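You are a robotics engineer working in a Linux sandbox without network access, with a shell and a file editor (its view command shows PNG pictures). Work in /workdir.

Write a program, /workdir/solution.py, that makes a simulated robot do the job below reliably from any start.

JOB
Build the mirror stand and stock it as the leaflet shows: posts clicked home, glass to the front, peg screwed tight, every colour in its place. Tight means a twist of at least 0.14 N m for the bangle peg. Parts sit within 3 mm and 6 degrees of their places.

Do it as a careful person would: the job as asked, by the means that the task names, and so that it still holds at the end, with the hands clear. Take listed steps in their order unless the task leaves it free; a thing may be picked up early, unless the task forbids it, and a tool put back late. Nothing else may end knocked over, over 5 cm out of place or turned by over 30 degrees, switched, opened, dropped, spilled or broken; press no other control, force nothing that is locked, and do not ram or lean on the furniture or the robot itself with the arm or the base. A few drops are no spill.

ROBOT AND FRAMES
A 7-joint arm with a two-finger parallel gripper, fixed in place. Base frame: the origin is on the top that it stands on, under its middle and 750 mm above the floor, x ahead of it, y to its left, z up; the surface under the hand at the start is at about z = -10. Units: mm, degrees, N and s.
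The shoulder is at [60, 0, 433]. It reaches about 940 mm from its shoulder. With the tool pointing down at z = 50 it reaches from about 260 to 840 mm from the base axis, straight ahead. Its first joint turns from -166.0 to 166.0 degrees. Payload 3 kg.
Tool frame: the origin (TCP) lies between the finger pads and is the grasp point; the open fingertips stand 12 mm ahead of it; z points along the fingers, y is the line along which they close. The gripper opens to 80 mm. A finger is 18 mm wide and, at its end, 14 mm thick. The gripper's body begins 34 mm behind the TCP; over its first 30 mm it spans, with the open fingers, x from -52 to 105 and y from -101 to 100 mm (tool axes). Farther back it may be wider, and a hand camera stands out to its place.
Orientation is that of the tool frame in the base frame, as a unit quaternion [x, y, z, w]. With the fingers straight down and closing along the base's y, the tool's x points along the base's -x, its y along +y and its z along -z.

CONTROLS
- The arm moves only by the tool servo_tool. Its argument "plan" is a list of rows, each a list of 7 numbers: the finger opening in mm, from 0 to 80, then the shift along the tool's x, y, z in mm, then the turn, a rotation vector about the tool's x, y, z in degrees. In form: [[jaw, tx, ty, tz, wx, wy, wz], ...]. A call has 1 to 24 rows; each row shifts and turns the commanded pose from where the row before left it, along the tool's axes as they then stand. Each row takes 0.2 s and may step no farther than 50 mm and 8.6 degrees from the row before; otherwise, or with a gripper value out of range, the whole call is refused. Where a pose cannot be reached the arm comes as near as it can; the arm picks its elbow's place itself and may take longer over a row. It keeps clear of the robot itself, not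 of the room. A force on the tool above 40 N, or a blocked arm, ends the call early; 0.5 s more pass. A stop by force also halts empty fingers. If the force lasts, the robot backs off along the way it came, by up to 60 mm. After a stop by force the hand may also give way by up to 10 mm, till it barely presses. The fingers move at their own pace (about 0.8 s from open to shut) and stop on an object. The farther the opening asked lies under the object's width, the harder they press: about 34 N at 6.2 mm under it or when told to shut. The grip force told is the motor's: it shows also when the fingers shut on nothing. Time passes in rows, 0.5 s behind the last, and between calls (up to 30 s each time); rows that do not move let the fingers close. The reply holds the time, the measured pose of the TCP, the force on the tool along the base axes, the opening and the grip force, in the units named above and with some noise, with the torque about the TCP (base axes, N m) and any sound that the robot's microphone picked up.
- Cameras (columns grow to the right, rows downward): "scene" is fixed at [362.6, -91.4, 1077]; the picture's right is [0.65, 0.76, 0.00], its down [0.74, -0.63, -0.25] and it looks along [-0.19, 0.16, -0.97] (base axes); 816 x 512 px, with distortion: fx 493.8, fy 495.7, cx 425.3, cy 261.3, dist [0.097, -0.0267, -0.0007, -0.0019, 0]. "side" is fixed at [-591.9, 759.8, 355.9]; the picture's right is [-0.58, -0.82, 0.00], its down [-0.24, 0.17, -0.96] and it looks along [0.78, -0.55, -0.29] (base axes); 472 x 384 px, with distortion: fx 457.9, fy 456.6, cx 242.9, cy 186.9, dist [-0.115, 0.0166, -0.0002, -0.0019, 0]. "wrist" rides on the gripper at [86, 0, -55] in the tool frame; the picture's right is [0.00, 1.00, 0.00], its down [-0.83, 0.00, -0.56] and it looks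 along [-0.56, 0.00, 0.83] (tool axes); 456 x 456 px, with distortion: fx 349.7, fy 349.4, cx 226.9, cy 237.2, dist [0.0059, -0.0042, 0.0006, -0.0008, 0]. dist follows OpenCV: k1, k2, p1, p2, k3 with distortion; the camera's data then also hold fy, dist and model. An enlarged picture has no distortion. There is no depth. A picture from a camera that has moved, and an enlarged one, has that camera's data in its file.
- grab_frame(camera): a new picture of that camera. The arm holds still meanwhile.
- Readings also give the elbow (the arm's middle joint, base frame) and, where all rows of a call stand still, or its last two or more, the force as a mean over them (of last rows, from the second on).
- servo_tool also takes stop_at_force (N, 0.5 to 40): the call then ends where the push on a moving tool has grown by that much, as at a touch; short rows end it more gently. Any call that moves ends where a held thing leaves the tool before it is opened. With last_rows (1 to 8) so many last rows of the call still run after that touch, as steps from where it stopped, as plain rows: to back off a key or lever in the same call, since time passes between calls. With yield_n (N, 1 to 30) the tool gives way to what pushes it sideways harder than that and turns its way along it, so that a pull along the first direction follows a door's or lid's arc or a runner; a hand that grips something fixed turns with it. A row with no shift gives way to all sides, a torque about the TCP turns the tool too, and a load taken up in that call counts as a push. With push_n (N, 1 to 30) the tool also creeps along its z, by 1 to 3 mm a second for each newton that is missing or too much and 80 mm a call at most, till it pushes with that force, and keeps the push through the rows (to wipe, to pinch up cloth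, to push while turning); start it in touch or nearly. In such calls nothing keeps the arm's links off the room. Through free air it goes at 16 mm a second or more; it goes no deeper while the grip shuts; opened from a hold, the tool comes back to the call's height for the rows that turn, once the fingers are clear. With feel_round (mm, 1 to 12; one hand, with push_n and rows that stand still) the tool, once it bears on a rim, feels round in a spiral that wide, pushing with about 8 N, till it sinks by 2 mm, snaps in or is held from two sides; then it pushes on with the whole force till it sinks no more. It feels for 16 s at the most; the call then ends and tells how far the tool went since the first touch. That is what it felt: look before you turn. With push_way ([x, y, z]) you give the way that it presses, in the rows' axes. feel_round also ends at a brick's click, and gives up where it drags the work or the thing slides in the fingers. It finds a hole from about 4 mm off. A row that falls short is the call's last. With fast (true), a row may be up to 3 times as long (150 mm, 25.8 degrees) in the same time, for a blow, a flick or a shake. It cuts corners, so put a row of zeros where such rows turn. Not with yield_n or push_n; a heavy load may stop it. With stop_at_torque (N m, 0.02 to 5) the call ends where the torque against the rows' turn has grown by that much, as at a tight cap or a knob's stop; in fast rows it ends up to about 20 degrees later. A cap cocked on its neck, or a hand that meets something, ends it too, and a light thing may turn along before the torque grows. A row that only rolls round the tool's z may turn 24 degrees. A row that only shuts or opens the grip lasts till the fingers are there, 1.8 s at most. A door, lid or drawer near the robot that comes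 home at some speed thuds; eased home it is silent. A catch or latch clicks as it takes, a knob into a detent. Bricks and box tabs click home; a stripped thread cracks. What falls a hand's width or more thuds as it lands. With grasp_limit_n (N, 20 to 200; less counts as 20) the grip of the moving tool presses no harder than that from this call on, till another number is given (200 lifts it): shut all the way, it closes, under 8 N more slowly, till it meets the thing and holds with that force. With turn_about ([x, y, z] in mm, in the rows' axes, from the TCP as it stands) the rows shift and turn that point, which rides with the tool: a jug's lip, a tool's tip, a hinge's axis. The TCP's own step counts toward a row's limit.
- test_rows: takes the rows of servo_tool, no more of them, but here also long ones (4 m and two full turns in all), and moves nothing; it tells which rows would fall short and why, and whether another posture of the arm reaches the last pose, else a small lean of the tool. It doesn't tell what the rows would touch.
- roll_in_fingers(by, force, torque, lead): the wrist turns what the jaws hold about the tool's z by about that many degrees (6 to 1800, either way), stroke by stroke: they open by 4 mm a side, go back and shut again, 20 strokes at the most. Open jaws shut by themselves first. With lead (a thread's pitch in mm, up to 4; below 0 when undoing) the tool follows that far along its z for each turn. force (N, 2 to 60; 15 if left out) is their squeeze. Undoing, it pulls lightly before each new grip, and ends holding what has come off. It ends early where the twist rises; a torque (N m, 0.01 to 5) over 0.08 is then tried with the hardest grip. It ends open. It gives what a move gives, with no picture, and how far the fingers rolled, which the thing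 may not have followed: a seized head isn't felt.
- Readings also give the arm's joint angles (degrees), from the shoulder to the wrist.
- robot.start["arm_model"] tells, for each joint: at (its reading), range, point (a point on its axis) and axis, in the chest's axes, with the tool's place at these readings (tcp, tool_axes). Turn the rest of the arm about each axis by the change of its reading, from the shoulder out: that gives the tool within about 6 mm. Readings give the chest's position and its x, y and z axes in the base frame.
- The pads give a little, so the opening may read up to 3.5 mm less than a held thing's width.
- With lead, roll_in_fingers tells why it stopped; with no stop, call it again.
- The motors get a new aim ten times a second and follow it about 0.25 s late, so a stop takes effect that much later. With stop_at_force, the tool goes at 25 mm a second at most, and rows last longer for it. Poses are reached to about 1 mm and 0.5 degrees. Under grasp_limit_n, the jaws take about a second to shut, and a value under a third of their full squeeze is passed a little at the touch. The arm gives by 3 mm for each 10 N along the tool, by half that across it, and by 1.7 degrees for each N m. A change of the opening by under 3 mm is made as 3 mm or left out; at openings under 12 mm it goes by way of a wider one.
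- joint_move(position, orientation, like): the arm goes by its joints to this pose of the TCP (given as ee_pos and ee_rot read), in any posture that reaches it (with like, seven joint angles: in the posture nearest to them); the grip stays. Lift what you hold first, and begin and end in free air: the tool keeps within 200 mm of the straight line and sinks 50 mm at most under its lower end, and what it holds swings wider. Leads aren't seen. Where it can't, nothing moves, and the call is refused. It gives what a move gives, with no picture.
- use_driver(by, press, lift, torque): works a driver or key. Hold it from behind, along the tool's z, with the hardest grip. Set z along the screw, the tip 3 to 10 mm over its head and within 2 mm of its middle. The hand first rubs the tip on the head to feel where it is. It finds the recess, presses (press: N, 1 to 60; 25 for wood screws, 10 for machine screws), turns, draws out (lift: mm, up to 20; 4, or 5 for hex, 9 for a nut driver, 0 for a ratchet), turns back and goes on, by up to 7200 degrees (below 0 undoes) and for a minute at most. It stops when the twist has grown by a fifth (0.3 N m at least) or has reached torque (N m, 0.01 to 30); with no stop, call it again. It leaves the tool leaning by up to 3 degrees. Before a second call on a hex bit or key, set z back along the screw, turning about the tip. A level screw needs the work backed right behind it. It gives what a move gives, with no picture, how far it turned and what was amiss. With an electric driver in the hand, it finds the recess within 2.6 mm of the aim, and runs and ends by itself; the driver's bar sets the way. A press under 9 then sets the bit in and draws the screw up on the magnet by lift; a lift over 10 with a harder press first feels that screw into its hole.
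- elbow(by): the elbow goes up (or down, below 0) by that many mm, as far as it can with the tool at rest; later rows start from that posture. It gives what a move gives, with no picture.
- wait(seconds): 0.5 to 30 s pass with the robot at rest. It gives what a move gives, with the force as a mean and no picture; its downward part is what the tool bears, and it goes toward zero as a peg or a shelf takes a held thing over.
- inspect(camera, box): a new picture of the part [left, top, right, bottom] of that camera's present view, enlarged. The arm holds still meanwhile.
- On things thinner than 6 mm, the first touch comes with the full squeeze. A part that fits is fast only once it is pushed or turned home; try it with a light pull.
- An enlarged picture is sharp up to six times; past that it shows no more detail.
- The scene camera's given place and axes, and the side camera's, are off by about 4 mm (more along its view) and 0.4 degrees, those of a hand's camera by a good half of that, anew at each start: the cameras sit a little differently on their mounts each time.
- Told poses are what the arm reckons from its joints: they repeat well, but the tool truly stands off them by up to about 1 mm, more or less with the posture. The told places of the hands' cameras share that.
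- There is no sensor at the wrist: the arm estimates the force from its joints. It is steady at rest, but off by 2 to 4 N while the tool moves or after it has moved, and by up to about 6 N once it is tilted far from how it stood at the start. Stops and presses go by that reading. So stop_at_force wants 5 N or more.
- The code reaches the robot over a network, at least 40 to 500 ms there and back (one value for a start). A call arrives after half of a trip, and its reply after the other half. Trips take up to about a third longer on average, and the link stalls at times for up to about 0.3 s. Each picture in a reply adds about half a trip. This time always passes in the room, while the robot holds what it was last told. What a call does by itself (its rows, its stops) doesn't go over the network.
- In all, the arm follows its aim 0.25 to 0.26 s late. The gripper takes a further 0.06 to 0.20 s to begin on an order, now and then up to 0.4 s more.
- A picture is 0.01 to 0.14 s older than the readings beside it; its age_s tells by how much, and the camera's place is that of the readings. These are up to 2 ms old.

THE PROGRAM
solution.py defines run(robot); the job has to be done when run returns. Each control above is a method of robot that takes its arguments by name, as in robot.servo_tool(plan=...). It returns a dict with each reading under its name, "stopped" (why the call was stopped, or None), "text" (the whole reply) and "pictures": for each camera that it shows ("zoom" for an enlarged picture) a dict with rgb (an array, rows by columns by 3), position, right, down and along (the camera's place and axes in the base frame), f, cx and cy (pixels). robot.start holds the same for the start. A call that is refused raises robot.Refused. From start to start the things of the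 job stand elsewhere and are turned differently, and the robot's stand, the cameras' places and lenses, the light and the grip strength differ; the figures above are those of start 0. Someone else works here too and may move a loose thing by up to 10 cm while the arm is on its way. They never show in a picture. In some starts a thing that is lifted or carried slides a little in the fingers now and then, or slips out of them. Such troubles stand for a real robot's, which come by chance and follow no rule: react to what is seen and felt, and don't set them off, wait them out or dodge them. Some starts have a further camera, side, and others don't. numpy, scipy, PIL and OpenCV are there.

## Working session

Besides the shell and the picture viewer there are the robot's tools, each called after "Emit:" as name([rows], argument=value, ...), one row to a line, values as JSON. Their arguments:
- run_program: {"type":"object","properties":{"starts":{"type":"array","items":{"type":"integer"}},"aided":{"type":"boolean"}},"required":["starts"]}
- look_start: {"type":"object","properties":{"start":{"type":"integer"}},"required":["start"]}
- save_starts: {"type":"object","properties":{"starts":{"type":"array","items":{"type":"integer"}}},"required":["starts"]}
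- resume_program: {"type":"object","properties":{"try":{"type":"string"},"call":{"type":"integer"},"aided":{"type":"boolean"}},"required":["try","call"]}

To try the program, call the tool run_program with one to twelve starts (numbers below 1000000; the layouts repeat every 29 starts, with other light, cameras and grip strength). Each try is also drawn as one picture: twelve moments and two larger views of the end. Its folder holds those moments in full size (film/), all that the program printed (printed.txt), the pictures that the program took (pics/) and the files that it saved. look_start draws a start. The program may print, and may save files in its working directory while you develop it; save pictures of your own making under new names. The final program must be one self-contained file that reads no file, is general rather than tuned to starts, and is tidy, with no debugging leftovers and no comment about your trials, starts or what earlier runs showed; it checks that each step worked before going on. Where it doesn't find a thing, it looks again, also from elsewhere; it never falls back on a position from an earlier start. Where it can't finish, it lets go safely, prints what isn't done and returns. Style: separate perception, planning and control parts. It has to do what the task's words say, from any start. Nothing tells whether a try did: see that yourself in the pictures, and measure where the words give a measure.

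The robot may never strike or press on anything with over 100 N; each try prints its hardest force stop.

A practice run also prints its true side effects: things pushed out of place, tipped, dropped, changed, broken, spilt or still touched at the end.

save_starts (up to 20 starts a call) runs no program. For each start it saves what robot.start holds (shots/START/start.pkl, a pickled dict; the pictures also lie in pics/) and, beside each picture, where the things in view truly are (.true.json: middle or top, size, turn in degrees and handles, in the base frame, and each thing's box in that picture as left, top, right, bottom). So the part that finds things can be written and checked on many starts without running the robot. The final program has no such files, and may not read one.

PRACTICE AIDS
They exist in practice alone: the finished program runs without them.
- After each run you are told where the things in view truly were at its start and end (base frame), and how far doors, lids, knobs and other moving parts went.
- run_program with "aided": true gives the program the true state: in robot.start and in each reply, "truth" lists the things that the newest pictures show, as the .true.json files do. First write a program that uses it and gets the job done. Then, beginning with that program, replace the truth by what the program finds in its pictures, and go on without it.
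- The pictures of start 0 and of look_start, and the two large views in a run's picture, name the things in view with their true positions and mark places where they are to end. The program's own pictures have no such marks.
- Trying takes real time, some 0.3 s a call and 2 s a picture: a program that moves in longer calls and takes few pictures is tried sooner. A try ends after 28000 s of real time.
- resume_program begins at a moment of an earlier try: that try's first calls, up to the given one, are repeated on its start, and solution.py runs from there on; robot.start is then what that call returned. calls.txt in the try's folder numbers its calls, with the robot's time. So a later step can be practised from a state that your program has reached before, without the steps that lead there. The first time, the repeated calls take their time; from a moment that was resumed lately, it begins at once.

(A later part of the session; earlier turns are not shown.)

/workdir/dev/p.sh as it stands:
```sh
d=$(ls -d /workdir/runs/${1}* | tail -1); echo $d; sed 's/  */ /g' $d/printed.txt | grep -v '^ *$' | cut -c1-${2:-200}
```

```bash
cd /workdir; cat dev/parts/62_eyes.py dev/parts/64_hand.py
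```

```text
class Scout:
    """Moves the arm about in free air and keeps the world up to date with what the cameras show."""

    def __init__(self, arm, world):
        self.arm, self.world = arm, world
        self.load = Boxes()  # what the hand holds, in the tool's frame

    def travel(self, q, onward=()):
        """Brings the tool to where a posture has it, with the arm so that it can go on to the further poses."""
        arm, world = self.arm, self.world
        hand = PALM + finger_boxes(max(arm.jaw, arm.width)) + self.load
        ends = [arm_frames(q)[0, 7], *onward]
        planned = solve_joints(ends[-1][None], q)[0]
        for by_joints in (False, True):
            path = plan_path(world, arm.joints, q, hand)
            if path is None:
                keep('nopath', world=world, a=arm.joints, b=q, load=hand)
                raise Setback("there is no free way for the arm")
            tools = [*arm_frames(path[::2])[:, 7], *ends]
            if by_joints:
                for leg, swing in legs(world, path, hand):
                    if not (swing and arm.take_posture(leg[-1])):
                        arm.follow(leg)
            elif comes_through(world, arm.joints, tools, planned) and arm.reaches(tools):
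                arm.follow(path)
                if comes_through(world, arm.joints, ends, planned):
                    return
        log('by joints', q, arm.joints)
        if apart(arm.told, ends[0])[0] > 8 or (onward and not arm.reaches(onward)):
            raise Setback("the arm does not reach there")

    def look_round(self, points, distance, count, margin, slant=25.0, ignore=()):
        """Pictures of some points from several sides."""
        views = []
        for _ in range(count):
            q = plan_view(self.world, self.arm.joints, points, distance, [v.T for v in views], slant, self.load, ignore)
            if q is not None:
                self.travel(q)
                if self.arm.jaw < 80 and not len(self.load.T):
                    self.arm.set_jaw(80)
                views.append(self.arm.look(points, margin))
                views[-1].blinds += self.load.at(views[-1].tool)
        if not views:
            raise Setback("there is no place to look from")
        return views

    def find_layout(self):
        """Finds the board and the trays roughly, with the arm held high at one heading after another."""
        arm, world = self.arm, self.world
        arm.move(raised(arm.tool, max(0.0, 400 - arm.tool[2, 3])))
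        table = TableMap()
        side = np.sign(arm.tool[1, 3]) or 1
        for heading in (85, 30, -30, -85, 0):
            arm.take_posture(np.array([side * heading, -20, 0, 120, 0, 102, 0.0]))
            for camera in ("scene", "wrist"):
                table.add(arm.overview(camera))
            poses, shown = table.layout()
            log('layout', shown)
            if shown > 0.7:
                break
        if shown < 0.4:
            raise Setback("the board and the trays are not to be seen")
        world.board, world.parts_tray, world.stock_tray = poses
        world.room = world.board

    def measure_board(self):
        """Finds the board exactly, and calibrates the arm and its camera on it."""
        arm, world = self.arm, self.world
        points = apply(world.board, [(x, y, 0) for x in (-170, 0, 170) for y in (-75, 0, 75)])
        for distance in (300, 360):
            views = self.look_round(points, distance, 6, 25)
            fingers = [arm.look(apply(arm.tool, [(0, side * 45, 2)]), 24) for side in (-1, 1)]
            for view in fingers:
                view.blinds = Boxes()
            keep('calibration', views=views, fingers=fingers, board=world.board)
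            calibration, world.board = calibrate(views, fingers, world.board)
            if calibration is not None:
                break
        else:
            raise Setback("the board does not show clearly")
        arm.calibration, arm.cast = calibration, np.median([view.white[1:] for view in views], 0)
        for view in views:
            calibration.place(view)
        log('board', world.board[:3, 3], yaw_of(world.board))
        world.room = world.board
        for tray in (world.parts_tray, world.stock_tray):
            tray[2, 3] = world.table + TRAY_FLOOR
        return views

    def look_over(self, centre, count=3):
        """Wide pictures of the table round a point."""
        points = disc_grid(160, 110) + (*centre[:2], self.world.table + 36)
        return self.look_round(points, 400, count, 150, 20)

    def measure_tray(self, rough, shape):
        views = []
        for _ in range(2):
            views += self.look_over(rough[:3, 3])
            score, tray = locate_tray(views, shape, rough)
            log('tray', score)
            if score > LIKELY:
                return tray, views
        raise Setback("a tray does not show clearly")

    def measure_leaflet(self, views):
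        """Finds the leaflet; as long as it is not found, all the room where it may stand is avoided."""
        world = self.world
        points = apply(world.board @ LEAFLET_PLACE, [(x, -40, z) for x in (0, 125, 250) for z in (40, 120)])
        for _ in range(2):
            views += self.look_round(points, 400, 1, 200, 45)
            score, leaflet = locate_leaflet(views, world)
            log('leaflet', score)
            if score > SURE:
                world.leaflet = leaflet
                return

    def survey(self):
        """Finds everything that is on the table."""
        world = self.world
        self.find_layout()
        views = self.measure_board()
        self.measure_leaflet(views)
        world.stock_tray, stock_views = self.measure_tray(world.stock_tray, STOCK_TRAY)
        world.parts_tray, parts_views = self.measure_tray(world.parts_tray, PARTS_TRAY)
        views += stock_views + parts_views
        keep('survey', views=views, world=world)
        for part in world.parts.values():
            part.last_place = (world.parts_tray if part.kind in (POST, MIRROR, RAIL, PEG) else world.stock_tray)[:3, 3]
            self.spot(part, views, part.last_place, SURE)
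        self.find_lost()

    def spot(self, part, views, centre, least, radius=330):
        """Takes a part's pose from the views if it shows well enough; gives the best sighting anyway."""
        score, T = locate(views, self.world, part, centre, radius)
        log('spot', part.name, score, None if T is None else np.array([apply(T, part.kind.middle), T[:3, 2]]).ravel())
        if score > least:
            part.T = T
        return score, T

    def review(self, views):
        """Brings the trays and the loose parts that some views show up to date."""
        world = self.world
        for tray, shape in ((world.parts_tray, PARTS_TRAY), (world.stock_tray, STOCK_TRAY)):
            score, T = locate_tray(views, shape, tray, 110)
            if score > SURE and apart(T, tray)[0] > 3:
                log('tray moved', score, *apart(T, tray))
                tray[:] = T
        for part in world.parts.values():
            if part.T is not None and not part.placed:
                part.last_place, part.T = part.middle, relocate(views, world, part)

    def find_lost(self):
        """Searches for every part whose place is not known: round where it was last, then all over the table."""
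        world = self.world
        stops = apply(world.board, [(0, 0, 0), (330, 60, 0), (500, -150, 0), (0, -220, 0), (-500, -150, 0), (-330, 60, 0)])
        while lost := [part for part in world.parts.values() if part.T is None]:
            part = lost[0]
            for centre in [part.last_place] + sorted(stops, key=lambda stop: norm(stop - part.last_place)):
                views = self.look_over(centre)
                keep('search', views=views, world=world, name=part.name)
                self.review(views)
                score, T = self.spot(part, views, centre, SURE)
                if part.T is None and score > 0.22:
                    views += self.look_round(part.kind.shape.boxes.at(T).corners(), 260, 2, 45)
                    self.spot(part, views, apply(T, part.kind.middle), LIKELY, 100)
                for other in lost[1:]:
                    if other.T is None:
                        self.spot(other, views, centre, SURE)
                if part.T is not None:
                    break
            else:
                raise Setback(f"the {part.name} is not to be found")

    def track_board(self, part):
        """Brings the board's pose up to date by a look at a part's seat, from elsewhere if it does not show."""
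        world, boxes = self.world, part.kind.shape.boxes
        points = apply(world.seat(part).T, boxes.corners() * (1, 1, 0))
        view = self.arm.look(points, 70)
        blinds = world.loose_on_board() + (Boxes() if part.T is None else boxes.at(part.T))
        board, score = fit_board([view], world, (blinds + self.load.at(view.tool)).grown(1.0), points.mean(0))
        log('board', score, board[:3, 3] - world.board[:3, 3], yaw_of(inv(world.board) @ board))
        keep('seat', view=view, T=board, T0=world.board, blinds=blinds, shape=world.assembly())
        if score < 0.45:
            views = self.look_round(BOARD.boxes.at(world.board).corners(), 380, 2, 110)
            board, score = fit_board(views, world, blinds.grown(1.0), world.board[:3, 3], 120, 36)
            log('board again', score, board[:3, 3] - world.board[:3, 3], yaw_of(inv(world.board) @ board))
        if score > 0.4:
            world.move_board(board)

    def check(self, part, seat=None):
        """Looks at a part from where the hand is and takes its pose from that; tells whether it is there."""
        view = self.arm.look(part.kind.shape.boxes.at(part.T).corners())
        T = fit_closely(view, part, self.world.obstacles(part).grown(-0.5), seat)
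        if T is None:
            part.lose()
        part.T = T
        return T is not None

    def inspect_work(self):
        """Looks at the board from several sides; a part that is not in its place any more counts as lost."""
        world = self.world
        placed = [part for part in world.parts.values() if part.placed]
        views = self.look_round(np.array([part.middle for part in placed]), 340, 3, 70, 35, placed)
        board, score = fit_board(views, world, world.loose_on_board().grown(1.0), world.board[:3, 3])
        if score > 0.4:
            world.move_board(board)
        keep('final', views=views, world=world)
        for part in placed:
            if part.kind not in (POST, MIRROR, RAIL, PEG, RACK, HOLDER) and relocate(views, world, part) is None:
                part.lose()


TIGHT, SCREW_TWIST = 0.14, 0.33  # N m
PUSH, SCREW_GRIP = 12.0, 26.0  # N


class Fitter:
    """Takes parts and fits them into their seats."""

    def __init__(self, arm, world, scout):
        self.arm, self.world, self.scout = arm, world, scout
        self.part = self.grasp = None  # the part in the hand and how it is held
        self.origin = None  # the seat that it was taken from
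        self.station = None  # where the hand was last sent

    def hold(self, part, grasp):
        self.part, self.grasp = part, grasp
        self.scout.load = Boxes() if part is None else part.kind.shape.boxes.at(inv(grasp.T))

    def travel_to(self, tool, station):
        self.station = station
        q = solve_joints(tool[None], station.q)[0]
        if np.isnan(q).any():
            raise Setback("the arm does not reach there")
        self.scout.travel(q, [blend(tool, station.tool, t) for t in (0.33, 0.67, 1)])

    def has_dropped(self):
        """Whether the part has left the fingers; it then counts as lost below the hand."""
        if self.part is None or self.arm.width > min(self.grasp.width - 3, 6):
            return False
        print(f"The {self.part.name} has slipped out of the hand.")
        self.part.last_place = self.arm.tool[:3, 3]
        self.hold(None, None)
        return True

    def check_grip(self):
        if self.has_dropped():
            raise Moved("the hand is empty")

    def pick(self, part, take):
        arm = self.arm
        self.travel_to(take.clear, take)
        arm.set_jaw(take.opening)
        planned = part.T
        if not self.scout.check(part):
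            raise Moved(f"the {part.name} is not where it was")
        goal = part.kind.aligned(part.T, planned) @ take.grasp.T
        if max(np.divide(apart(goal, take.tool), (3, 4))) > 1:
            raise Moved(f"the {part.name} has shifted")
        arm.move(shifted(goal, take.clear[:3, 3] - take.tool[:3, 3]))
        arm.move(blend(goal, arm.tool, 0.3), step=5, stop_at_force=9)
        blocked = arm.move(goal, step=3, stop_at_force=9) and apart(arm.tool, goal)[0] > 2
        log('at grasp', blocked, (inv(goal) @ arm.tool)[:3, 3], rotvec(inv(goal) @ arm.tool))
        if not blocked:
            arm.set_jaw(0)
            log('grip', arm.width, take.grasp.width, arm.reading['grip_force'], arm.force)
        if blocked or not -4.5 < arm.width - take.grasp.width < 3:
            arm.set_jaw(take.opening)
            arm.move(take.clear, step=12)
            part.lose()
            raise Setback(f"the fingers did not get hold of the {part.name}")
        miss = inv(goal) @ arm.tool  # the closing fingers put right what is missed across them
        self.hold(part, Grasp(take.grasp.T @ twist([miss[0, 3], 0, miss[2, 3], 0, rotvec(miss)[1], 0]), take.grasp.width))
        self.origin, part.T = present_seat(part, part.T), None
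        arm.nudge((self.origin.entry + HOVER) * UP, step=10)
        self.check_grip()

    def look_at_held(self):
        kind, held = self.part.kind, inv(self.grasp.T)
        view = self.arm.look(kind.shape.boxes.at(self.arm.tool @ held).corners(), 14)
        held, score = fit_in_hand(view, kind, held)
        log('held', score, (held @ self.grasp.T)[:3, 3], rotvec(held @ self.grasp.T))
        keep('held', view=view, name=self.part.name, T=held, T0=inv(self.grasp.T))
        if score > 0.3:
            self.hold(self.part, Grasp(inv(held), self.grasp.width))

    def bring(self, give, seat):
        """Carries the held part over a seat and looks at both; gives the station and the tool's goal as they then are."""
        world, part = self.world, self.part
        for _ in range(4):
            self.travel_to(raised(give.tool, seat.entry + HOVER - give.height), give)
            self.check_grip()
            if seat.final:
                self.scout.track_board(part)
                seat = world.seat(part)
            self.look_at_held()
            goal = part.kind.aligned(seat.T, give.tool @ inv(self.grasp.T)) @ self.grasp.T
            if max(np.divide(apart(raised(goal, seat.entry + HOVER), self.arm.tool), (4, 2.5))) < 1:
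                return give, goal
            give = plan_release(world, part, self.grasp, seat)
            if give is None:
                break
        raise Setback(f"the {part.name} cannot be put there as it is held")

    def sink(self, goal, height, step):
        """Pushes down toward a height over the goal for as long as the part gives; tells how high it ends."""
        before, above = np.inf, (self.arm.tool - goal)[2, 3]
        while above > height + 1 and above < before - 0.5:
            stopped = self.arm.nudge((height - above) * UP, step=step, stop_at_force=PUSH)
            before, above = above, (self.arm.tool - goal)[2, 3]
            log('sink', stopped, self.arm.tool[:3, 3] - goal[:3, 3], self.arm.force)
        return above

    def insert(self, goal, seat, height):
        """Brings the held part into its seat, trying round the aim where it lands on the rim."""
        arm, foot = self.arm, inv(self.grasp.T)[:3, 3]
        ring = [pose(yaw=a)[:3, 0] * r for r in (1.3, 2.6) for a in (0, 180, 60, 240, 120, 300)]
        for offset in [np.zeros(3)] + ring:
            arm.move(raised(goal, seat.entry + 8) @ pose(yaw=-0.8 * np.sign(yaw_of(inv(goal) @ arm.tool))))
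            arm.move(raised(goal, seat.entry + 6))
            lean = (goal - arm.tool)[:3, :3] @ foot * (1, 1, 0)
            arm.move(shifted(goal, offset + lean + (seat.entry + 3) * UP))
            log('above', arm.tool[:3, 3] - goal[:3, 3] - lean, rotvec(arm.tool @ inv(goal)), arm.force)
            inside = max(height, seat.entry - 7)
            if self.sink(goal, inside, 1.3) < max(inside + 1.5, seat.entry - 4):
                return self.sink(goal, max(height, min(inside, 3)), 2.5)
        raise Setback(f"the {self.part.name} does not go into its place")

    def press(self, force):
        self.arm.nudge(-UP * (7 + 0.35 * force), step=0.8, stop_at_force=max(5.0, force - max(0, self.arm.force[2] - 2)))

    def put(self, give, seat):
        arm, scout, part = self.arm, self.scout, self.part
        give, goal = self.bring(give, seat)
        arm.sounds = ""
        self.insert(goal, seat, give.height)
        if not give.height:
            self.press(seat.press)
            if part.kind is POST and seat.final and not arm.sounds:
                self.press(seat.press + 6)
            log('pressed', arm.tool[:3, 3] - goal[:3, 3], arm.force, arm.sounds)
        self.check_grip()
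        if seat.threaded:
            self.screw()
        arm.set_jaw(give.opening, grasp_limit_n=200)
        part.T = goal @ inv(self.grasp.T)
        self.hold(None, None)
        arm.nudge(give.clear[:3, 3] - give.tool[:3, 3], step=12)
        if seat.final:
            self.confirm(part)
        else:
            scout.check(part)

    def confirm(self, part):
        """Looks whether a part sits in its place, and presses it home if it stands too high."""
        arm, world = self.arm, self.world
        self.scout.track_board(part)
        seat = world.seat(part)
        part.T = seat.T
        if not self.scout.check(part, None if part.kind is BANGLE else seat):
            raise Setback(f"the {part.name} is not in its place")
        off, angle = part.kind.misfit(part.T, seat.T)
        part.placed = seat.threaded or (off < (2.3 if part.kind is BANGLE else 3) and angle < 4)
        log('placed', part.name, part.placed, off, angle)
        poke = None if part.placed or part.kind is BANGLE else plan_poke(world, part)
        if poke is not None:
            arm.set_jaw(0)
            self.travel_to(poke.clear, poke)
            arm.move(raised(poke.tool, 5), step=4, stop_at_force=PUSH)
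            top = seat.T[2, 3] + part.kind.height
            home = raised(poke.tool, top - finger_boxes(0).at(poke.tool).corners()[:, 2].min())
            part.placed = abs(self.sink(home, -6, 1.0)) < 2.3
            arm.move(poke.clear, step=12)
        if part.placed:
            part.T = seat.T

    def set_down(self):
        """Gets the hand empty: the part goes back to where it was, or to another free place."""
        world, part = self.world, self.part
        for seat in [self.origin] + resting_places(world, part, self.origin.T):
            give = plan_release(world, part, self.grasp, seat)
            try:
                if give is not None:
                    self.put(give, seat)
            except Setback as setback:
                print("Setback:", setback)
            if self.part is None:
                return
        self.arm.nudge(UP * (world.table - self.arm.tool[2, 3]), step=3, stop_at_force=8)
        self.arm.set_jaw(min(80, self.arm.width + 12), grasp_limit_n=200)
        self.hold(None, None)
        self.arm.nudge(UP * BACK, step=12)

    def screw(self):
        """Turns the peg stroke by stroke till the twist, as it falls away when the fingers open, is enough."""
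        arm = self.arm
        start, turned = arm.tool, 0.0
        low, high = roll_range(start, arm.joints, self.world.obstacles())
        log('range', low, high)
        while turned < 360 * (STUD_TURNS + 3) and high > low:
            begin = yaw_of(inv(start) @ arm.tool)
            end = start @ pose(z=STUD_PITCH * min((turned + high - begin) / 360, STUD_TURNS), yaw=high)
            if arm.move(end, stop_at_torque=SCREW_TWIST, grasp_limit_n=SCREW_GRIP):
                arm.move(arm.tool @ pose(yaw=1.5))
            turned += yaw_of(inv(start) @ arm.tool) - begin
            twisting = arm.reading["torque"][2]
            arm.set_jaw(52)
            log('stroke', turned, twisting, twisting - arm.reading["torque"][2], arm.tool[:3, 3] - start[:3, 3])
            if twisting - arm.reading["torque"][2] > 1.5 * TIGHT:
                return
            arm.move(end @ pose(yaw=low - high))
            arm.set_jaw(0)
        raise Setback("the bangle peg does not get tight")
```

```bash
cd /workdir; bash dev/p.sh 027_start10 170 | tail -60
```

```text
[551] sink False [ 0.01 -0.22 44.98] [-1. 0.7 0.1]
[552] sink False [ 0.52 -0.43 9.77] [-0.3 0.3 0.2]
[553] TRUE SLIDE bangle [-1.47 1. 9.31]
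[555] board 0.76 [-0.11 0.33 -0. ] -0.01
[556] check bangle 0.64 0.7 0.66 [ 0.67 -1.68 0.07] [ 0. -0. 11.72]
[556] placed bangle True 1.81 0.01
[556] MARK 1211 s
[556] == black powder brush 1.42 1.8 lean 90.0 [-3. 0. 80.] h 0.0 [-55.26 59.49 9.13 94.22 -8.29 33.28 20.82] [ 56.66 53.18 -13.73 137.95 -43.89 75.01 -0.85]
[560] check black powder brush 0.66 0.87 1.0 [-0.78 -1.88 0.15] [-0.03 -0.01 -0.71]
[563] at grasp False [-0.6 -0.2 -0.08] [-0.26 -0.15 -0.02]
[564] grip 13.3 13 40.4 [-0.54 0.53 0.74]
[569] board 0.73 [1.29 0.31 0. ] -0.29
[570] held 0.86 [-0.07 -0.03 -0.63] [ 0. -1.4 0.15]
[573] above [ 0.79 0.09 43.88] [-0.13 -0.25 -0.25] [-1.2 2.4 1.1]
[574] sink False [-0.2 -0.02 33.58] [-0.5 1.9 1.4]
[575] sink False [-0.39 0.58 2.48] [-1.4 1. 1.3]
[576] pressed [-0.09 0.28 -1.92] [-1. 1.9 2.6] 
[579] board 0.74 [-0.01 -0.06 -0. ] -0.22
[580] check black powder brush 0.8 0.83 0.75 [ 0.19 0.06 -1.34] [-0.66 0.27 -0.13]
[580] placed black powder brush True 1.62 0.72
[580] MARK 1266 s
[580] == white blusher brush 0.07 1.64 lean 0.0 [ 0. 0. 114.] h 0.0 [-54.25 34.51 1.29 124.72 0. 20.51 -69.35] [ -19.7 17.59 -1.41 162.07 -128.9 -0.55 -42.97]
[585] check white blusher brush 0.84 0.56 0.78 [ 0.06 -0.41 -0.08] [-0.03 0.01 12.58]
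[588] at grasp False [-0.1 0.37 0.19] [ 0.63 -0.08 0.22]
[589] grip 20.0 20 39.9 [-0.07 0.99 0.47]
[604] by joints [ 40.19 10.4 -53.56 160.2 -148.01 -15.9 -14.73] [ 41. 10. -54.8 160.7 -147.6 -15.5 -15.5]
[606] board 0.78 [-0.61 0.07 0. ] -0.14
[607] held 0.8 [-0.3 -0.06 0.3 ] [0.44 0.2 0. ]
[610] above [-0.03 0.89 44.29] [ 0.09 -0.18 -0.08] [-0.7 0.6 -0.7]
[611] sink False [-0.2 0.21 33.58] [-0.6 0.4 0.5]
[612] sink False [-0.49 0.32 2.36] [0. 1.1 0.9]
[613] pressed [-0.49 0.41 -0.74] [-0.2 0.7 1.7] 
[616] board 0.76 [-0.19 -0.43 -0. ] -0.09
[617] check white blusher brush 0.8 0.78 0.73 [-0.2 0.25 -1.04] [0.1 0.02 0.03]
[617] placed white blusher brush True 1.07 0.1
[621] by joints [ -36.72 -21.44 -3.25 166.9 -7.2 31.65 -133.75] [ -35.8 -21.5 -4.2 166.8 -7.9 31.8 -133.2]
[630] relocate red lipstick 0.76 0.72 0.49
[630] relocate pink lipstick 0.75 0.85 0.5
[630] relocate orange lipstick 0.67 0.63 0.83
[630] relocate purple lipstick 0.79 0.32 2.27
[630] relocate teal nail polish 0.77 0.77 0.12
[630] relocate yellow nail polish 0.8 0.42 0.27
[630] relocate bangle 0.75 2.02 0.1
[630] relocate black powder brush 0.0 1.29 1.84
[630] relocate white blusher brush 0.0 0.78 1.42
[638] by joints [ 53.13 -34.35 -48.89 162.9 -34.98 43.17 -184.77] [ 52.8 -34.2 -48.6 162.9 -34.6 43. -185.3]
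[639] spot black powder brush 0.55 [311.07 17.98 17.19 1. -0.01 0.04]
[646] spot black powder brush 0.47 [328.95 18.02 17.67 1. -0.02 0.06]
[646] spot white blusher brush 0.0 None
[655] relocate black powder brush 0.44 2.54 0.3
[655] spot white blusher brush 0.54 [386.7 -76.41 22.42 -0.03 0.99 0.11]
[658] by joints [ -35.4 4.24 26.34 162.08 -7. 10.25 -182.34] [ -34.3 4.1 25.3 162.2 -7. 9.9 -182.3]
[662] spot white blusher brush 0.35 [ 445.22 -120.8 -4.62 0.05 -1. -0.01]
[672] relocate black powder brush 0.45 1.75 0.36
[672] spot white blusher brush 0.59 [248.77 -63.17 12.42 0.06 -1. 0.01]
[672] MARK 1465 s
Setback: there is no way to move the black powder brush
ENDED 
[672] MARK 1467 s
open: ['black powder brush', 'white blusher brush'] 1467 s
```

```bash
cd /workdir; cat dev/parts/34_finder.py dev/parts/30_view.py
```

```text
SURE, LIKELY = 0.55, 0.42  # scores of a sighting
LEVEL, TILTED = (3, 3, 0.3, 0.1, 0.1, 6), (3, 3, 3, 3, 3, 6)  # how far a first guess may be off


class Finder:
    """Looks for one shape in some views, by its colours and its edges."""

    STEP = 4.0

    def __init__(self, views, shape, own=None, blinds=Boxes()):
        self.views, self.shape, self.own, self.blinds = views, shape, own, blinds

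    def views_of(self, T, most=4):
        """The views that show a pose best."""
        points = apply(T, self.shape.edges.points[::5] * 0.9 + 0.1 * self.shape.heart)
        shares = np.array([view.sees(points + 2 * UP, self.blinds).mean() for view in self.views])
        worth = shares * [min(view.f / norm(points.mean(0) - view.eye), 1.5) for view in self.views]
        return [self.views[k] for k in np.argsort(-worth)[:most] if shares[k] > 0.3 and worth[k] > 0.5 * worth.max()]

    def settle(self, views, T, spread):
        """The score and the pose of the nearest fit."""
        T, fit = refine(views, self.shape, T, spread, 1.5 * self.STEP, self.blinds, 0.8)
        colour = colour_scores(views, self.shape, self.own, T, blinds=self.blinds)[0]
        free = box_clearance(self.shape.boxes, T, self.blinds)[0] > -4
        return free * fit.score * ramp(colour, 0.05, 0.45), T

    def near(self, T, shifts, yaws, spread, tries=2):
        """The best sighting among the shifts and turns of a pose."""
        views, guesses = self.views_of(T), []
        for S in spun(T, yaws, self.shape.heart) if views else ():
            scores = (edge_scores(views, self.shape, S, shifts, self.STEP, most=60)
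                      * colour_scores(views, self.shape, self.own, S, shifts, spots=self.shape.spots[:30]) ** 0.5)
            guesses.append((scores.max(), shifted(S, shifts[scores.argmax()])))
        guesses = sorted(guesses, key=lambda guess: -guess[0])[:tries]
        sightings = [self.settle(self.views_of(S) or views, S, spread) for score, S in guesses if score > 0.15]
        return max(sightings, key=lambda sighting: sighting[0], default=(0.0, None))

    def patches(self, T, radius, floor):
        """Patches round a pose where the colour of the shape's heart shows, plainest first: a pose and shifts each."""
        shape, n = self.shape, int(radius / self.STEP)
        cells = np.stack([*np.mgrid[-n:n + 1, -n:n + 1], np.zeros((2 * n + 1,) * 2)], 2)
        shifts = self.STEP * cells.reshape(-1, 3)
        shifts[:, 2] = floor(apply(T, shape.heart) + shifts)
        if len(shape.spots):
            colour = shape.colours_at(shape.heart[None], self.own)[0]
            spots = shape.spots[np.argsort(abs(norm(shape.spots - shape.heart) - 11))[:8]]
            points = apply(T, spots) + shifts[:, None]
            pixels = [(view, view.project(points)) for view in self.views]
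            shown = np.sort([(sample(view.likeness(colour), uv) * view.inside(uv)).mean(1) for view, uv in pixels], 0)
        else:
            shown = np.sort([edge_scores([view], shape, T, shifts, self.STEP, most=30) for view in self.views], 0)
        shown = shown[-3:].mean(0)
        hopeful = np.flatnonzero(shown > 0.1)
        shown[hopeful] *= self.blinds.distance(apply(T, shape.heart) + shifts[hopeful]) > 0
        for _ in range(5):
            peak = shown.argmax()
            if shown[peak] < 0.15:
                return
            away = norm((shifts - shifts[peak])[:, :2])
            reach = np.clip(norm(shape.edges.points - shape.heart).max(), 30, 110)
            labels = ndimage.label(((shown > 0.45 * shown[peak]) & (away < reach)).reshape(cells.shape[:2]))[0]
            patch = ndimage.binary_dilation(labels == labels.flat[peak], iterations=2).ravel()
            yield shifted(T, shifts[peak]), shifts[patch] - shifts[peak]
            shown[patch] = 0


def yaw_steps(shape, T, span):
    """Turns about the upright that are fine enough to search for a shape."""
    count = np.radians(span) * max(level_reach(shape, T), 35) / (1.5 * Finder.STEP)
    return np.linspace(0, span, 1 + int(count), endpoint=False)


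def sightings(views, world, part, centre, radius):
    """Scores and poses at which a part may be: in its stands, then at rest within a radius of a point."""
    kind = part.kind
    finder = Finder(views, kind.shape, part.colour, world.solids(part).grown(-0.5))
    for home in world.homes(part):
        yield finder.near(home, disc_grid(4, 2), (0,), (1.5, 1.5, 0.3, 0.8, 0.8, 1.5))
    starts = [shifted(A, (centre - apply(A, kind.shape.heart)) * (1, 1, 0)) for A in kind.attitudes]
    for patches in itertools.zip_longest(*(finder.patches(T, radius, world.floor) for T in starts)):
        found = []
        for T, shifts in filter(None, patches):
            upright = T[2, 2] > 0.9
            span = (0 if kind.round else kind.turns.step) if upright else 360
            score, T = finder.near(T, shifts, yaw_steps(kind.shape, T, span), LEVEL if upright else TILTED)
            if score and upright and box_clearance(kind.shape.boxes, T, world.fixtures())[0] < -2.5:
                score, T = finder.settle(finder.views_of(T) or views, raised(T, 4), TILTED)
            found.append((score, T))
            if found[-1][0] > SURE and kind is not PEG:
                break
        yield max(found, key=lambda sighting: sighting[0])


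def locate(views, world, part, centre, radius):
    """The first sure sighting of a part, or else the best."""
    best = (0.0, None)
    for sighting in sightings(views, world, part, centre, radius):
        best = max(best, sighting, key=lambda item: item[0])
        if best[0] > SURE and part.kind is not MIRROR:
            break
    return best


def relocate(views, world, part):
    """A part's pose as the views show it near where it was: None if it is gone, the old one if they do not show the place."""
    finder = Finder(views, part.kind.shape, part.colour, world.solids(part).grown(-0.5))
    views = finder.views_of(part.T)
    if len(views) < 2:
        return part.T
    score, T = finder.settle(views, part.T, LEVEL)
    log('relocate', part.name, score, *apart(T, part.T))
    return T if score > LIKELY else None


def locate_leaflet(views, world):
    finder = Finder(views, LEAFLET)
    found = [finder.near(T, shifts, np.arange(-15, 16, 3.0), (4, 4, 0, 0, 0, 3))
             for T, shifts in finder.patches(world.board @ LEAFLET_PLACE, 220, lambda points: 0.0)
             if apply(inv(world.board), T[:3, 3])[1] > BOARD_HALF[1]]
    return max(found, key=lambda sighting: sighting[0], default=(0.0, None))


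def locate_tray(views, shape, rough, radius=66):
    finder = Finder([view.without_shading() for view in views], shape)
    return finder.near(rough, disc_grid(radius, Finder.STEP), np.arange(-12, 12.1, 1.2), (4, 4, 0, 0, 0, 2), 3)


# ==================================================================== perception


def log_colour(rgb):
    """Log brightness, log of red over green and log of green over blue."""
    log = np.log(rgb + 4.0)
    return np.stack([log.mean(-1), log[..., 0] - log[..., 1], log[..., 1] - log[..., 2]], -1)


class View:
    """An enlarged (hence undistorted) picture and the pose of its camera."""

    def __init__(self, picture, joints=None, cast=None):
        axes = np.column_stack([picture[k] for k in ("right", "down", "along")])
        u, _, vt = np.linalg.svd(axes)
        self.told = np.eye(4)
        self.told[:3, :3], self.told[:3, 3] = u @ vt, picture["position"]
        self.T, self.joints, self.tool = self.told, joints, None
        self.f, self.centre = picture["f"], np.array([picture["cx"], picture["cy"]])
        self.rgb = np.asarray(picture["rgb"], np.float32)
        self.size = np.array(self.rgb.shape[1::-1])
        self.log = np.log(cv2.GaussianBlur(self.rgb, (0, 0), 0.9) + 12)
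        self.blinds = Boxes()  # the robot's own parts in this picture
        self.cast = cast  # the hue that white has in this camera's wider pictures
        self._edge_maps, self._likenesses = {}, {}

    @property
    def eye(self):
        return self.T[:3, 3]

    def in_frame(self, frame):
        """The same picture, with places reckoned in another frame."""
        view = copy.copy(self)
        view.T, view.blinds = inv(frame) @ self.T, self.blinds.at(inv(frame))
        return view

    def pixels(self, in_camera):
        return self.centre + self.f * in_camera[..., :2] / np.maximum(in_camera[..., 2:], 1.0)

    def project(self, points):
        return self.pixels(apply(inv(self.T), points))

    def inside(self, uv, margin=2.0):
        return ((uv >= margin) & (uv <= self.size - 1 - margin)).all(-1)

    def sees(self, points, blinds=Boxes()):
        return self.inside(self.project(points)) & ~(blinds + self.blinds).hide(points, self.eye)

    def edge_map(self, radius):
        """For eight directions, how clear an edge lies within a radius of each pixel."""
        radius = int(round(radius))
        if radius not in self._edge_maps:
            gx, gy = (cv2.Sobel(self.log, -1, *order) / 8 for order in ((1, 0), (0, 1)))
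            xx, yy, xy = (gx * gx).sum(2), (gy * gy).sum(2), (gx * gy).sum(2)
            direction, clear = np.arctan2(2 * xy, xx - yy) / 2, (xx + yy) / (xx + yy + 0.04 ** 2)
            disc = cv2.getStructuringElement(cv2.MORPH_ELLIPSE, (2 * radius + 1,) * 2)
            maps = [cv2.dilate(clear * np.cos(direction - k * np.pi / 8) ** 8, disc) for k in range(8)]
            self._edge_maps[radius] = np.stack([cv2.GaussianBlur(m, (0, 0), 0.3 + radius / 2) for m in maps])
        return self._edge_maps[radius]

    def colour(self):
        return log_colour(cv2.GaussianBlur(self.rgb, (0, 0), 1.0))

    def white(self):
        """The log colour of the table, which is the commonest among bright and nearly grey pixels."""
        colour = self.colour[::4, ::4].reshape(-1, 3)
        colour = colour[colour[:, 0] > np.percentile(colour[:, 0], 40)]
        white = np.array([np.nan, *((0, 0) if self.cast is None else self.cast)])
        for radius in (0.25, 0.12, 0.08) if self.cast is None else (0.07, 0.05):
            near = norm(colour[:, 1:] - white[1:]) < radius
            if near.mean() > 0.1:
                white = np.median(colour[near], 0)
        return white

    def without_shading(self):
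        """The same picture with edges only where the hue changes."""
        view = copy.copy(self)
        view.log, view._edge_maps = np.ascontiguousarray(self.colour[..., 1:]), {}
        return view

    def likeness(self, name):
        """How much each pixel looks like a colour; glass is whatever does not look like the mirror's back."""
        if name == "glass":
            return 1 - self.likeness("cream")
        if name not in self._likenesses:
            a, b, width, darkest, lightest = COLOURS[name]
            colour, along = self.colour - self.white, np.subtract(b, a)
            light, off = colour[..., 0], colour[..., 1:] - a
            off -= np.clip(off @ along / (along @ along), 0, 1)[..., None] * along
            lit = ramp(light, darkest - 0.3, darkest) * ramp(light, lightest + 0.3, lightest)
            self._likenesses[name] = (np.nan_to_num(lit, nan=1.0) / (1 + (norm(off) / (1.4 * width)) ** 6)).astype(np.float32)
        return self._likenesses[name]

    def on_level(self, uv, z):
        """Where the rays of some pixels meet a level plane."""
        xy = (np.asarray(uv, float) - self.centre) / self.f
        ray = np.concatenate([xy, np.ones_like(xy[..., :1])], -1) @ self.T[:3, :3].T
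        return self.eye + ray * (z - self.eye[2]) / np.minimum(ray[..., 2:], -1e-3)


def sample(image, uv):
    """Bilinear samples of an image at an array of pixel places."""
    flat = uv.reshape(-1, 2).astype(np.float32)
    width = 1024
    grid = np.pad(flat, ((0, -len(flat) % width), (0, 0))).reshape(-1, width, 2)
    values = cv2.remap(image, grid, None, cv2.INTER_LINEAR, borderMode=cv2.BORDER_REPLICATE)
    return values.reshape(grid.shape[0] * width, -1)[:len(flat)].reshape(uv.shape[:-1] + image.shape[2:])


class Trace:
    """The picture edges that lie near a shape's visible edges in one view."""

    STEPS = 41
    CLEAR = 0.03  # step in log brightness per pixel that makes a clear edge

    def __init__(self, view, shape, in_camera, reach, blinds):
        self.view = view
        rows = shape.visible(inv(in_camera)[:3, 3])
        p = apply(in_camera, rows[:, :3])
        keep = view.inside(view.pixels(p)) & (p[:, 2] > 20)
        keep[keep] = ~(blinds + view.blinds).hide(apply(view.T, p[keep]), view.eye)
        self.share = keep.mean() if len(keep) else 0.0
        rows, p = rows[keep], p[keep]
        self.points, self.uv = rows[:, :3], view.pixels(p)
        self.scale = view.f / p[:, 2]
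        tangent = view.pixels(p + rows[:, 3:6] @ in_camera[:3, :3].T) - self.uv
        self.length = np.minimum(norm(tangent) / self.scale, 1)
        tangent = unit(tangent)
        self.normal = tangent[:, ::-1] * (1, -1)
        self.weight = self.length / np.sqrt(1 + (tangent @ tangent.T) ** 8 @ self.length / 6)  # rare directions count more
        self.offset = self.strength = np.zeros((0, 1))
        if len(p):
            self._find_edges(tangent, np.maximum(reach * self.scale, 4.0))

    def _find_edges(self, tangent, reach):
        offset = reach[:, None] * np.linspace(-1, 1, self.STEPS)
        spacing = offset[:, 1:2] - offset[:, :1]
        half = np.maximum(0.7, spacing / 2)[..., None] * self.normal[:, None]
        line = self.uv[:, None] + offset[..., None] * self.normal[:, None]
        line = line + np.array([-1.5, 0, 1.5])[:, None, None, None] * tangent[:, None]
        step = norm((sample(self.view.log, line + half) - sample(self.view.log, line - half)).mean(0)) / 1.4
        left, mid, right = step[:, :-2], step[:, 1:-1], step[:, 2:]
        peak = (mid >= left) & (mid > right)
        shift = np.clip(0.5 * (right - left) / np.maximum(2 * mid - left - right, 1e-9), -0.5, 0.5)
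        self.offset = offset[:, 1:-1] + shift * spacing
        self.strength = np.where(peak, mid, 0)

    def moved(self, in_camera):
        """How far each sample moves across its edge, in pixels, for another pose."""
        return ((self.view.pixels(apply(in_camera, self.points)) - self.uv) * self.normal).sum(1)

    def match(self, moved, tolerance):
        """For each sample the way to its likeliest edge, in pixels, and the trust in that edge."""
        way = self.offset - moved[:, None]
        near = np.exp(-0.5 * (way / np.maximum(tolerance * self.scale, 1.0)[:, None]) ** 2)
        best = np.arange(len(way)), (np.minimum(self.strength, 8 * self.CLEAR) ** 0.7 * near).argmax(1)
        strength = self.strength[best]
        return way[best], near[best] * strength ** 2 / (strength ** 2 + self.CLEAR ** 2)


class Fit:
    """Adjusts the numbers x till the shapes' edges lie on the pictures' edges.

    scene(x) lists (view, shape, the shape's pose in that camera); spread is how
    far each number is expected to lie from zero, reach how far off an edge may be.
    """

    def __init__(self, scene, spread, reach=4.0, blinds=Boxes(), finest=0.4):
        spread = np.asarray(spread, float)
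        self.x = np.zeros(len(spread))
        tolerance = reach / 2
        while True:
            self.traces = [Trace(*item, 2.5 * tolerance, blinds) for item in scene(self.x)]
            self._settle(scene, spread, tolerance)
            if tolerance <= finest:
                break
            tolerance = max(finest, tolerance * 0.6)
        trust = [t.match(m, finest)[1] for t, m in zip(self.traces, self._moved(scene, self.x))]
        self.trust, weight = np.concatenate(trust), np.concatenate([t.weight for t in self.traces])
        self.evidence = self.trust @ weight
        self.score = self.evidence / (weight.sum() + 1)
        self.share = max(t.share for t in self.traces)

    def _moved(self, scene, x):
        return [t.moved(item[2]) for t, item in zip(self.traces, scene(x))]

    def _settle(self, scene, spread, tolerance):
        scale = np.concatenate([t.scale for t in self.traces])
        length = np.concatenate([t.length for t in self.traces])
        noise = np.hypot(1.0, scale * tolerance)
        h = 0.01
        J = np.column_stack([np.concatenate(self._moved(scene, self.x + d)) / h for d in np.eye(len(spread)) * h])
        for _ in range(4):
            matches = [t.match(m, tolerance) for t, m in zip(self.traces, self._moved(scene, self.x))]
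            way, trust = (np.concatenate(part) for part in zip(*matches))
            JW = J.T * (trust * length / noise ** 2)
            self.covariance = np.linalg.inv(JW @ J + np.diag(spread ** -2.0))
            self.x = self.x + self.covariance @ (JW @ way - self.x / spread ** 2)


def refine(views, shape, T, spread, reach=3.0, blinds=Boxes(), finest=0.4, about=None):
    """The pose near T at which a shape fits the views, and that fit.

    spread gives the expected error along the base axes and about them, at a point or the shape's middle.
    """
    middle = pose(*(apply(T, shape.edges.points.mean(0)) if about is None else about))
    local, cameras = inv(middle) @ T, [inv(view.T) @ middle for view in views]

    def scene(x):
        moved = twist(x) @ local
        return [(view, shape, camera @ moved) for view, camera in zip(views, cameras)]

    fit = Fit(scene, np.maximum(spread, 1e-3), reach, blinds, finest)
    return middle @ twist(fit.x) @ local, fit


def disc_grid(radius, step):
    line = np.arange(-(radius // step), radius // step + 1) * step
    grid = np.array([(x, y, 0.0) for x in line for y in line])
    return grid[norm(grid) <= radius]


def colour_scores(views, shape, own, T, shifts=np.zeros((1, 3)), blinds=Boxes(), spots=None):
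    """For each shift of a pose, the share of a shape's spots that show their colours."""
    spots = shape.spots if spots is None else spots
    total, count = np.zeros(len(shifts)), np.zeros(len(shifts))
    for view in views if len(spots) else ():
        eye = apply(inv(T), view.eye)
        fronts = spots + (eye - spots) * shape.boxes.front(spots, eye)[:, None]
        names, fronts = shape.colours_at(fronts, own), apply(T, fronts)
        uv = view.pixels(apply(inv(view.T), fronts) + (shifts @ view.T[:3, :3])[:, None])
        shown = view.inside(uv) & ~(blinds + view.blinds).hide(fronts, view.eye)
        for name in set(names):
            total += (sample(view.likeness(name), uv[:, names == name]) * shown[:, names == name]).sum(1)
        count += shown.sum(1)
    return total / (count + 0.15 * len(spots)) if len(spots) else np.full(len(shifts), 0.7)


def edge_scores(views, shape, T, shifts, step, blinds=Boxes(), most=90):
    """For each shift of a pose, how well a shape's edges show to within half a step."""
    total, weight = np.zeros(len(shifts)), np.zeros(len(shifts))
    for view in views:
        rows = shape.visible(apply(inv(T), view.eye))
        rows = rows[np.linspace(0, len(rows) - 1, min(most, len(rows))).astype(int)]
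        points = apply(T, rows[:, :3])
        shown = ~(blinds + view.blinds).hide(points, view.eye)
        if not shown.any():
            continue
        scale = view.f / norm(points.mean(0) - view.eye)
        along = view.project(points + rows[:, 3:6] @ T[:3, :3].T) - view.project(points)
        direction = np.rint(np.arctan2(along[:, 1], along[:, 0]) * 8 / np.pi + 4).astype(int) % 8
        length = norm(along) / max(norm(along).sum(), 1e-6)
        uv = view.pixels(apply(inv(view.T), points) + (shifts @ view.T[:3, :3])[:, None])
        counts = view.inside(uv) * shown * length
        u, v = np.moveaxis(np.clip(uv + 0.5, 0, view.size - 1).astype(int), 2, 0)
        total += (view.edge_map(min(0.5 * step * scale, 20))[direction, v, u] * counts).sum(1)
        weight += counts.sum(1)
    return total / (weight + 0.15)


def sweep(views, shape, poses, radius, step, blinds=Boxes(), most=90):
    """Slides a shape level about each pose; gives the best edge score and place for each, best first."""
    shifts = disc_grid(radius, step)
    scores = [edge_scores(views, shape, T, shifts, step, blinds, most) for T in poses]
    return sorted(((s.max(), shifted(T, shifts[s.argmax()])) for s, T in zip(scores, poses)), key=lambda item: -item[0])


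def spun(T, angles, about=(0, 0, 0)):
    """The pose turned about the upright through one of its points, by each angle."""
    pivot = pose(*apply(T, about))
    return [pivot @ pose(yaw=a) @ inv(pivot) @ T for a in angles]


def level_reach(shape, T):
    """How far a shape reaches sideways from its heart."""
    return norm((shape.edges.points - shape.heart) @ T[:2, :3].T).max()


def best_fit(views, shape, guesses, spread, reach, blinds=Boxes(), finest=0.4):
    """The best score and pose that any of the guesses can be refined to."""
    fits = [refine(views, shape, T, spread, reach, blinds, finest) for _, T in guesses]
    return max(((fit.score, T) for T, fit in fits), key=lambda item: item[0])


class Calibration:
    """How the wrist camera sits on its mount, and by how much the joints are off their readings."""

    SPREAD = np.array([2.5] * 3 + [0.3] * 3 + [0.12] * 7)

    def __init__(self, x=np.zeros(13)):
        self.camera, self.bias = CAMERA @ twist(x[:6]), x[6:]

    def correction(self, joints):
        told, true = arm_frames([joints, joints + self.bias])[:, 7]
        return true @ inv(told)

    def place(self, view):
        view.tool = self.correction(view.joints) @ view.told @ inv(CAMERA)
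        view.T = view.tool @ self.camera


def calibrate(board_views, finger_views, rough):
    """The calibration and the board's pose that explain views of the board and of the open fingers."""
    boards, fingers = [], []
    guesses = [raised(T, dz) for T in spun(rough, np.arange(-4.5, 5, 1.5)) for dz in (-12, -6, 0, 6, 12)]
    for view in board_views:
        score, T = best_fit([view], BOARD, sweep([view], BOARD, guesses, 36, 4)[:3], (4, 4, 4, 1, 1, 2), 7, finest=0.3)
        log('board view', score)
        if score > 0.6:
            boards.append((view, view.project(apply(T, BOARD.edges.points[::20]))))
    for view in finger_views:
        view = view.in_frame(view.T)
        near = sweep([view], FINGER_MARKS, [raised(inv(CAMERA), dz) for dz in range(-8, 9, 2)], 9, 0.5)
        score, T = best_fit([view], FINGER_MARKS, near[:3], (1, 1, 2, 0.3, 0.3, 0.3), 1, finest=0.15)
        log('finger view', score)
        if score > 0.55:
            fingers.append((view, view.project(apply(T, FINGER_MARKS.edges.points[::8]))))
    if len(boards) < 4 or len(fingers) < 2:
        return None, rough

    def misses(x):
        trial, board, off = Calibration(x[:13]), rough @ pose(*x[13:]), [x[:13] / Calibration.SPREAD]
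        for view, uv in boards:
            trial.place(view)
            off.append((view.project(apply(board, BOARD.edges.points[::20])) - uv)[view.inside(uv)].ravel() / 1.5)
        for view, uv in fingers:
            marks = apply(inv(trial.camera), FINGER_MARKS.edges.points[::8])
            off.append((view.pixels(marks) - uv)[view.inside(uv)].ravel() / 4)
        return np.concatenate(off)

    x = optimize.least_squares(misses, np.zeros(17)).x
    log('calibration', x, np.sqrt((misses(x) ** 2).mean()))
    return Calibration(x[:13]), rough @ pose(*x[13:])


def fit_in_hand(view, kind, held):
    """A held part's pose in the tool's frame and how well it shows there; it may have slid between the pads."""
    pads = turn(x=-90)  # the frame in which the pads are level
    views = [view.in_frame(view.tool @ pads)]
    T = inv(pads) @ held
    best, fit = refine(views, kind.shape, T, (0.7, 0.5, 0.3, 0.4, 0.4, 0.7), 3.0, about=(0, 0, 0))
    score, evidence = fit.score, fit.evidence
    guesses = sweep(views, kind.shape, [pose(yaw=a) @ T for a in np.arange(-24, 25, 1.5)], 15, 1.5)
    for _, guess in guesses[:3]:
        slid_to, fit = refine(views, kind.shape, guess, (2, 2, 0.3, 0.4, 0.4, 2), 3.0, about=(0, 0, 0))
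        doubt = 0.04 + sum(apart(slid_to @ inv(T), pose())) / 200
        if fit.score - doubt > score and fit.evidence > evidence:
            best, score = slid_to, fit.score - doubt
    return pads @ best, score


def fit_closely(view, part, blinds, seat=None):
    """A part's pose in a close view, or None if it does not show.

    A part that stands free may be off sideways, and one in a seat may sit too high.
    """
    shape = part.kind.shape
    if seat is None:
        yaws = np.arange(-5, 6) * 70 / max(level_reach(shape, part.T), 28)
        guesses = [T for _, T in sweep([view], shape, spun(part.T, yaws, shape.heart), 6, 1.2, blinds)[:4]]
        spread = (1.5, 1.5, 0.3, 0.2, 0.2, 2)
    else:
        guesses = [raised(part.T, dz) for dz in np.arange(3, min(seat.entry, 30) + 1, 3)]
        spread = (0.4, 0.4, 1.5, 1, 1, 1.5)
    fits = [refine([view], shape, T, spread, 3.0, blinds, 0.35, part.T[:3, 3]) for T in [part.T] + guesses]
    T, fit = max(fits, key=lambda item: item[1].score - apart(item[0], part.T)[0] / 100)
    colour = colour_scores([view], shape, part.colour, T, blinds=blinds)[0]
    log('check', part.name, fit.score, colour, fit.share, T[:3, 3] - part.T[:3, 3], rotvec(T @ inv(part.T)))
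    keep('check', view=view, name=part.name, T=T, T0=part.T, blinds=blinds)
    return T if fit.score > 0.52 - 0.16 * ramp(colour, 0.1, 0.5) else None


def fit_board(views, world, blinds, about, radius=15.0, angle=3.0):
    """The board's pose and how well it shows there; it is light and may have slid on the table."""
    shape = world.assembly()
    best, fit = refine(views, shape, world.board, (0.8, 0.8, 0, 0, 0, 0.2), 2.5, blinds, about=about)
    score, step = fit.score, 2 + radius / 30
    guesses = sweep(views, shape, spun(world.board, np.arange(-angle, angle + 0.1, step / 2.5)), radius, step, blinds, 200)
    for _, guess in guesses[:3]:
        slid_to, fit = refine(views, shape, guess, (3, 3, 0, 0, 0, 1), 1.5 * step, blinds, about=about)
        if fit.score > score + 0.06:
            best, score = slid_to, fit.score - 0.05
    return best, score
```

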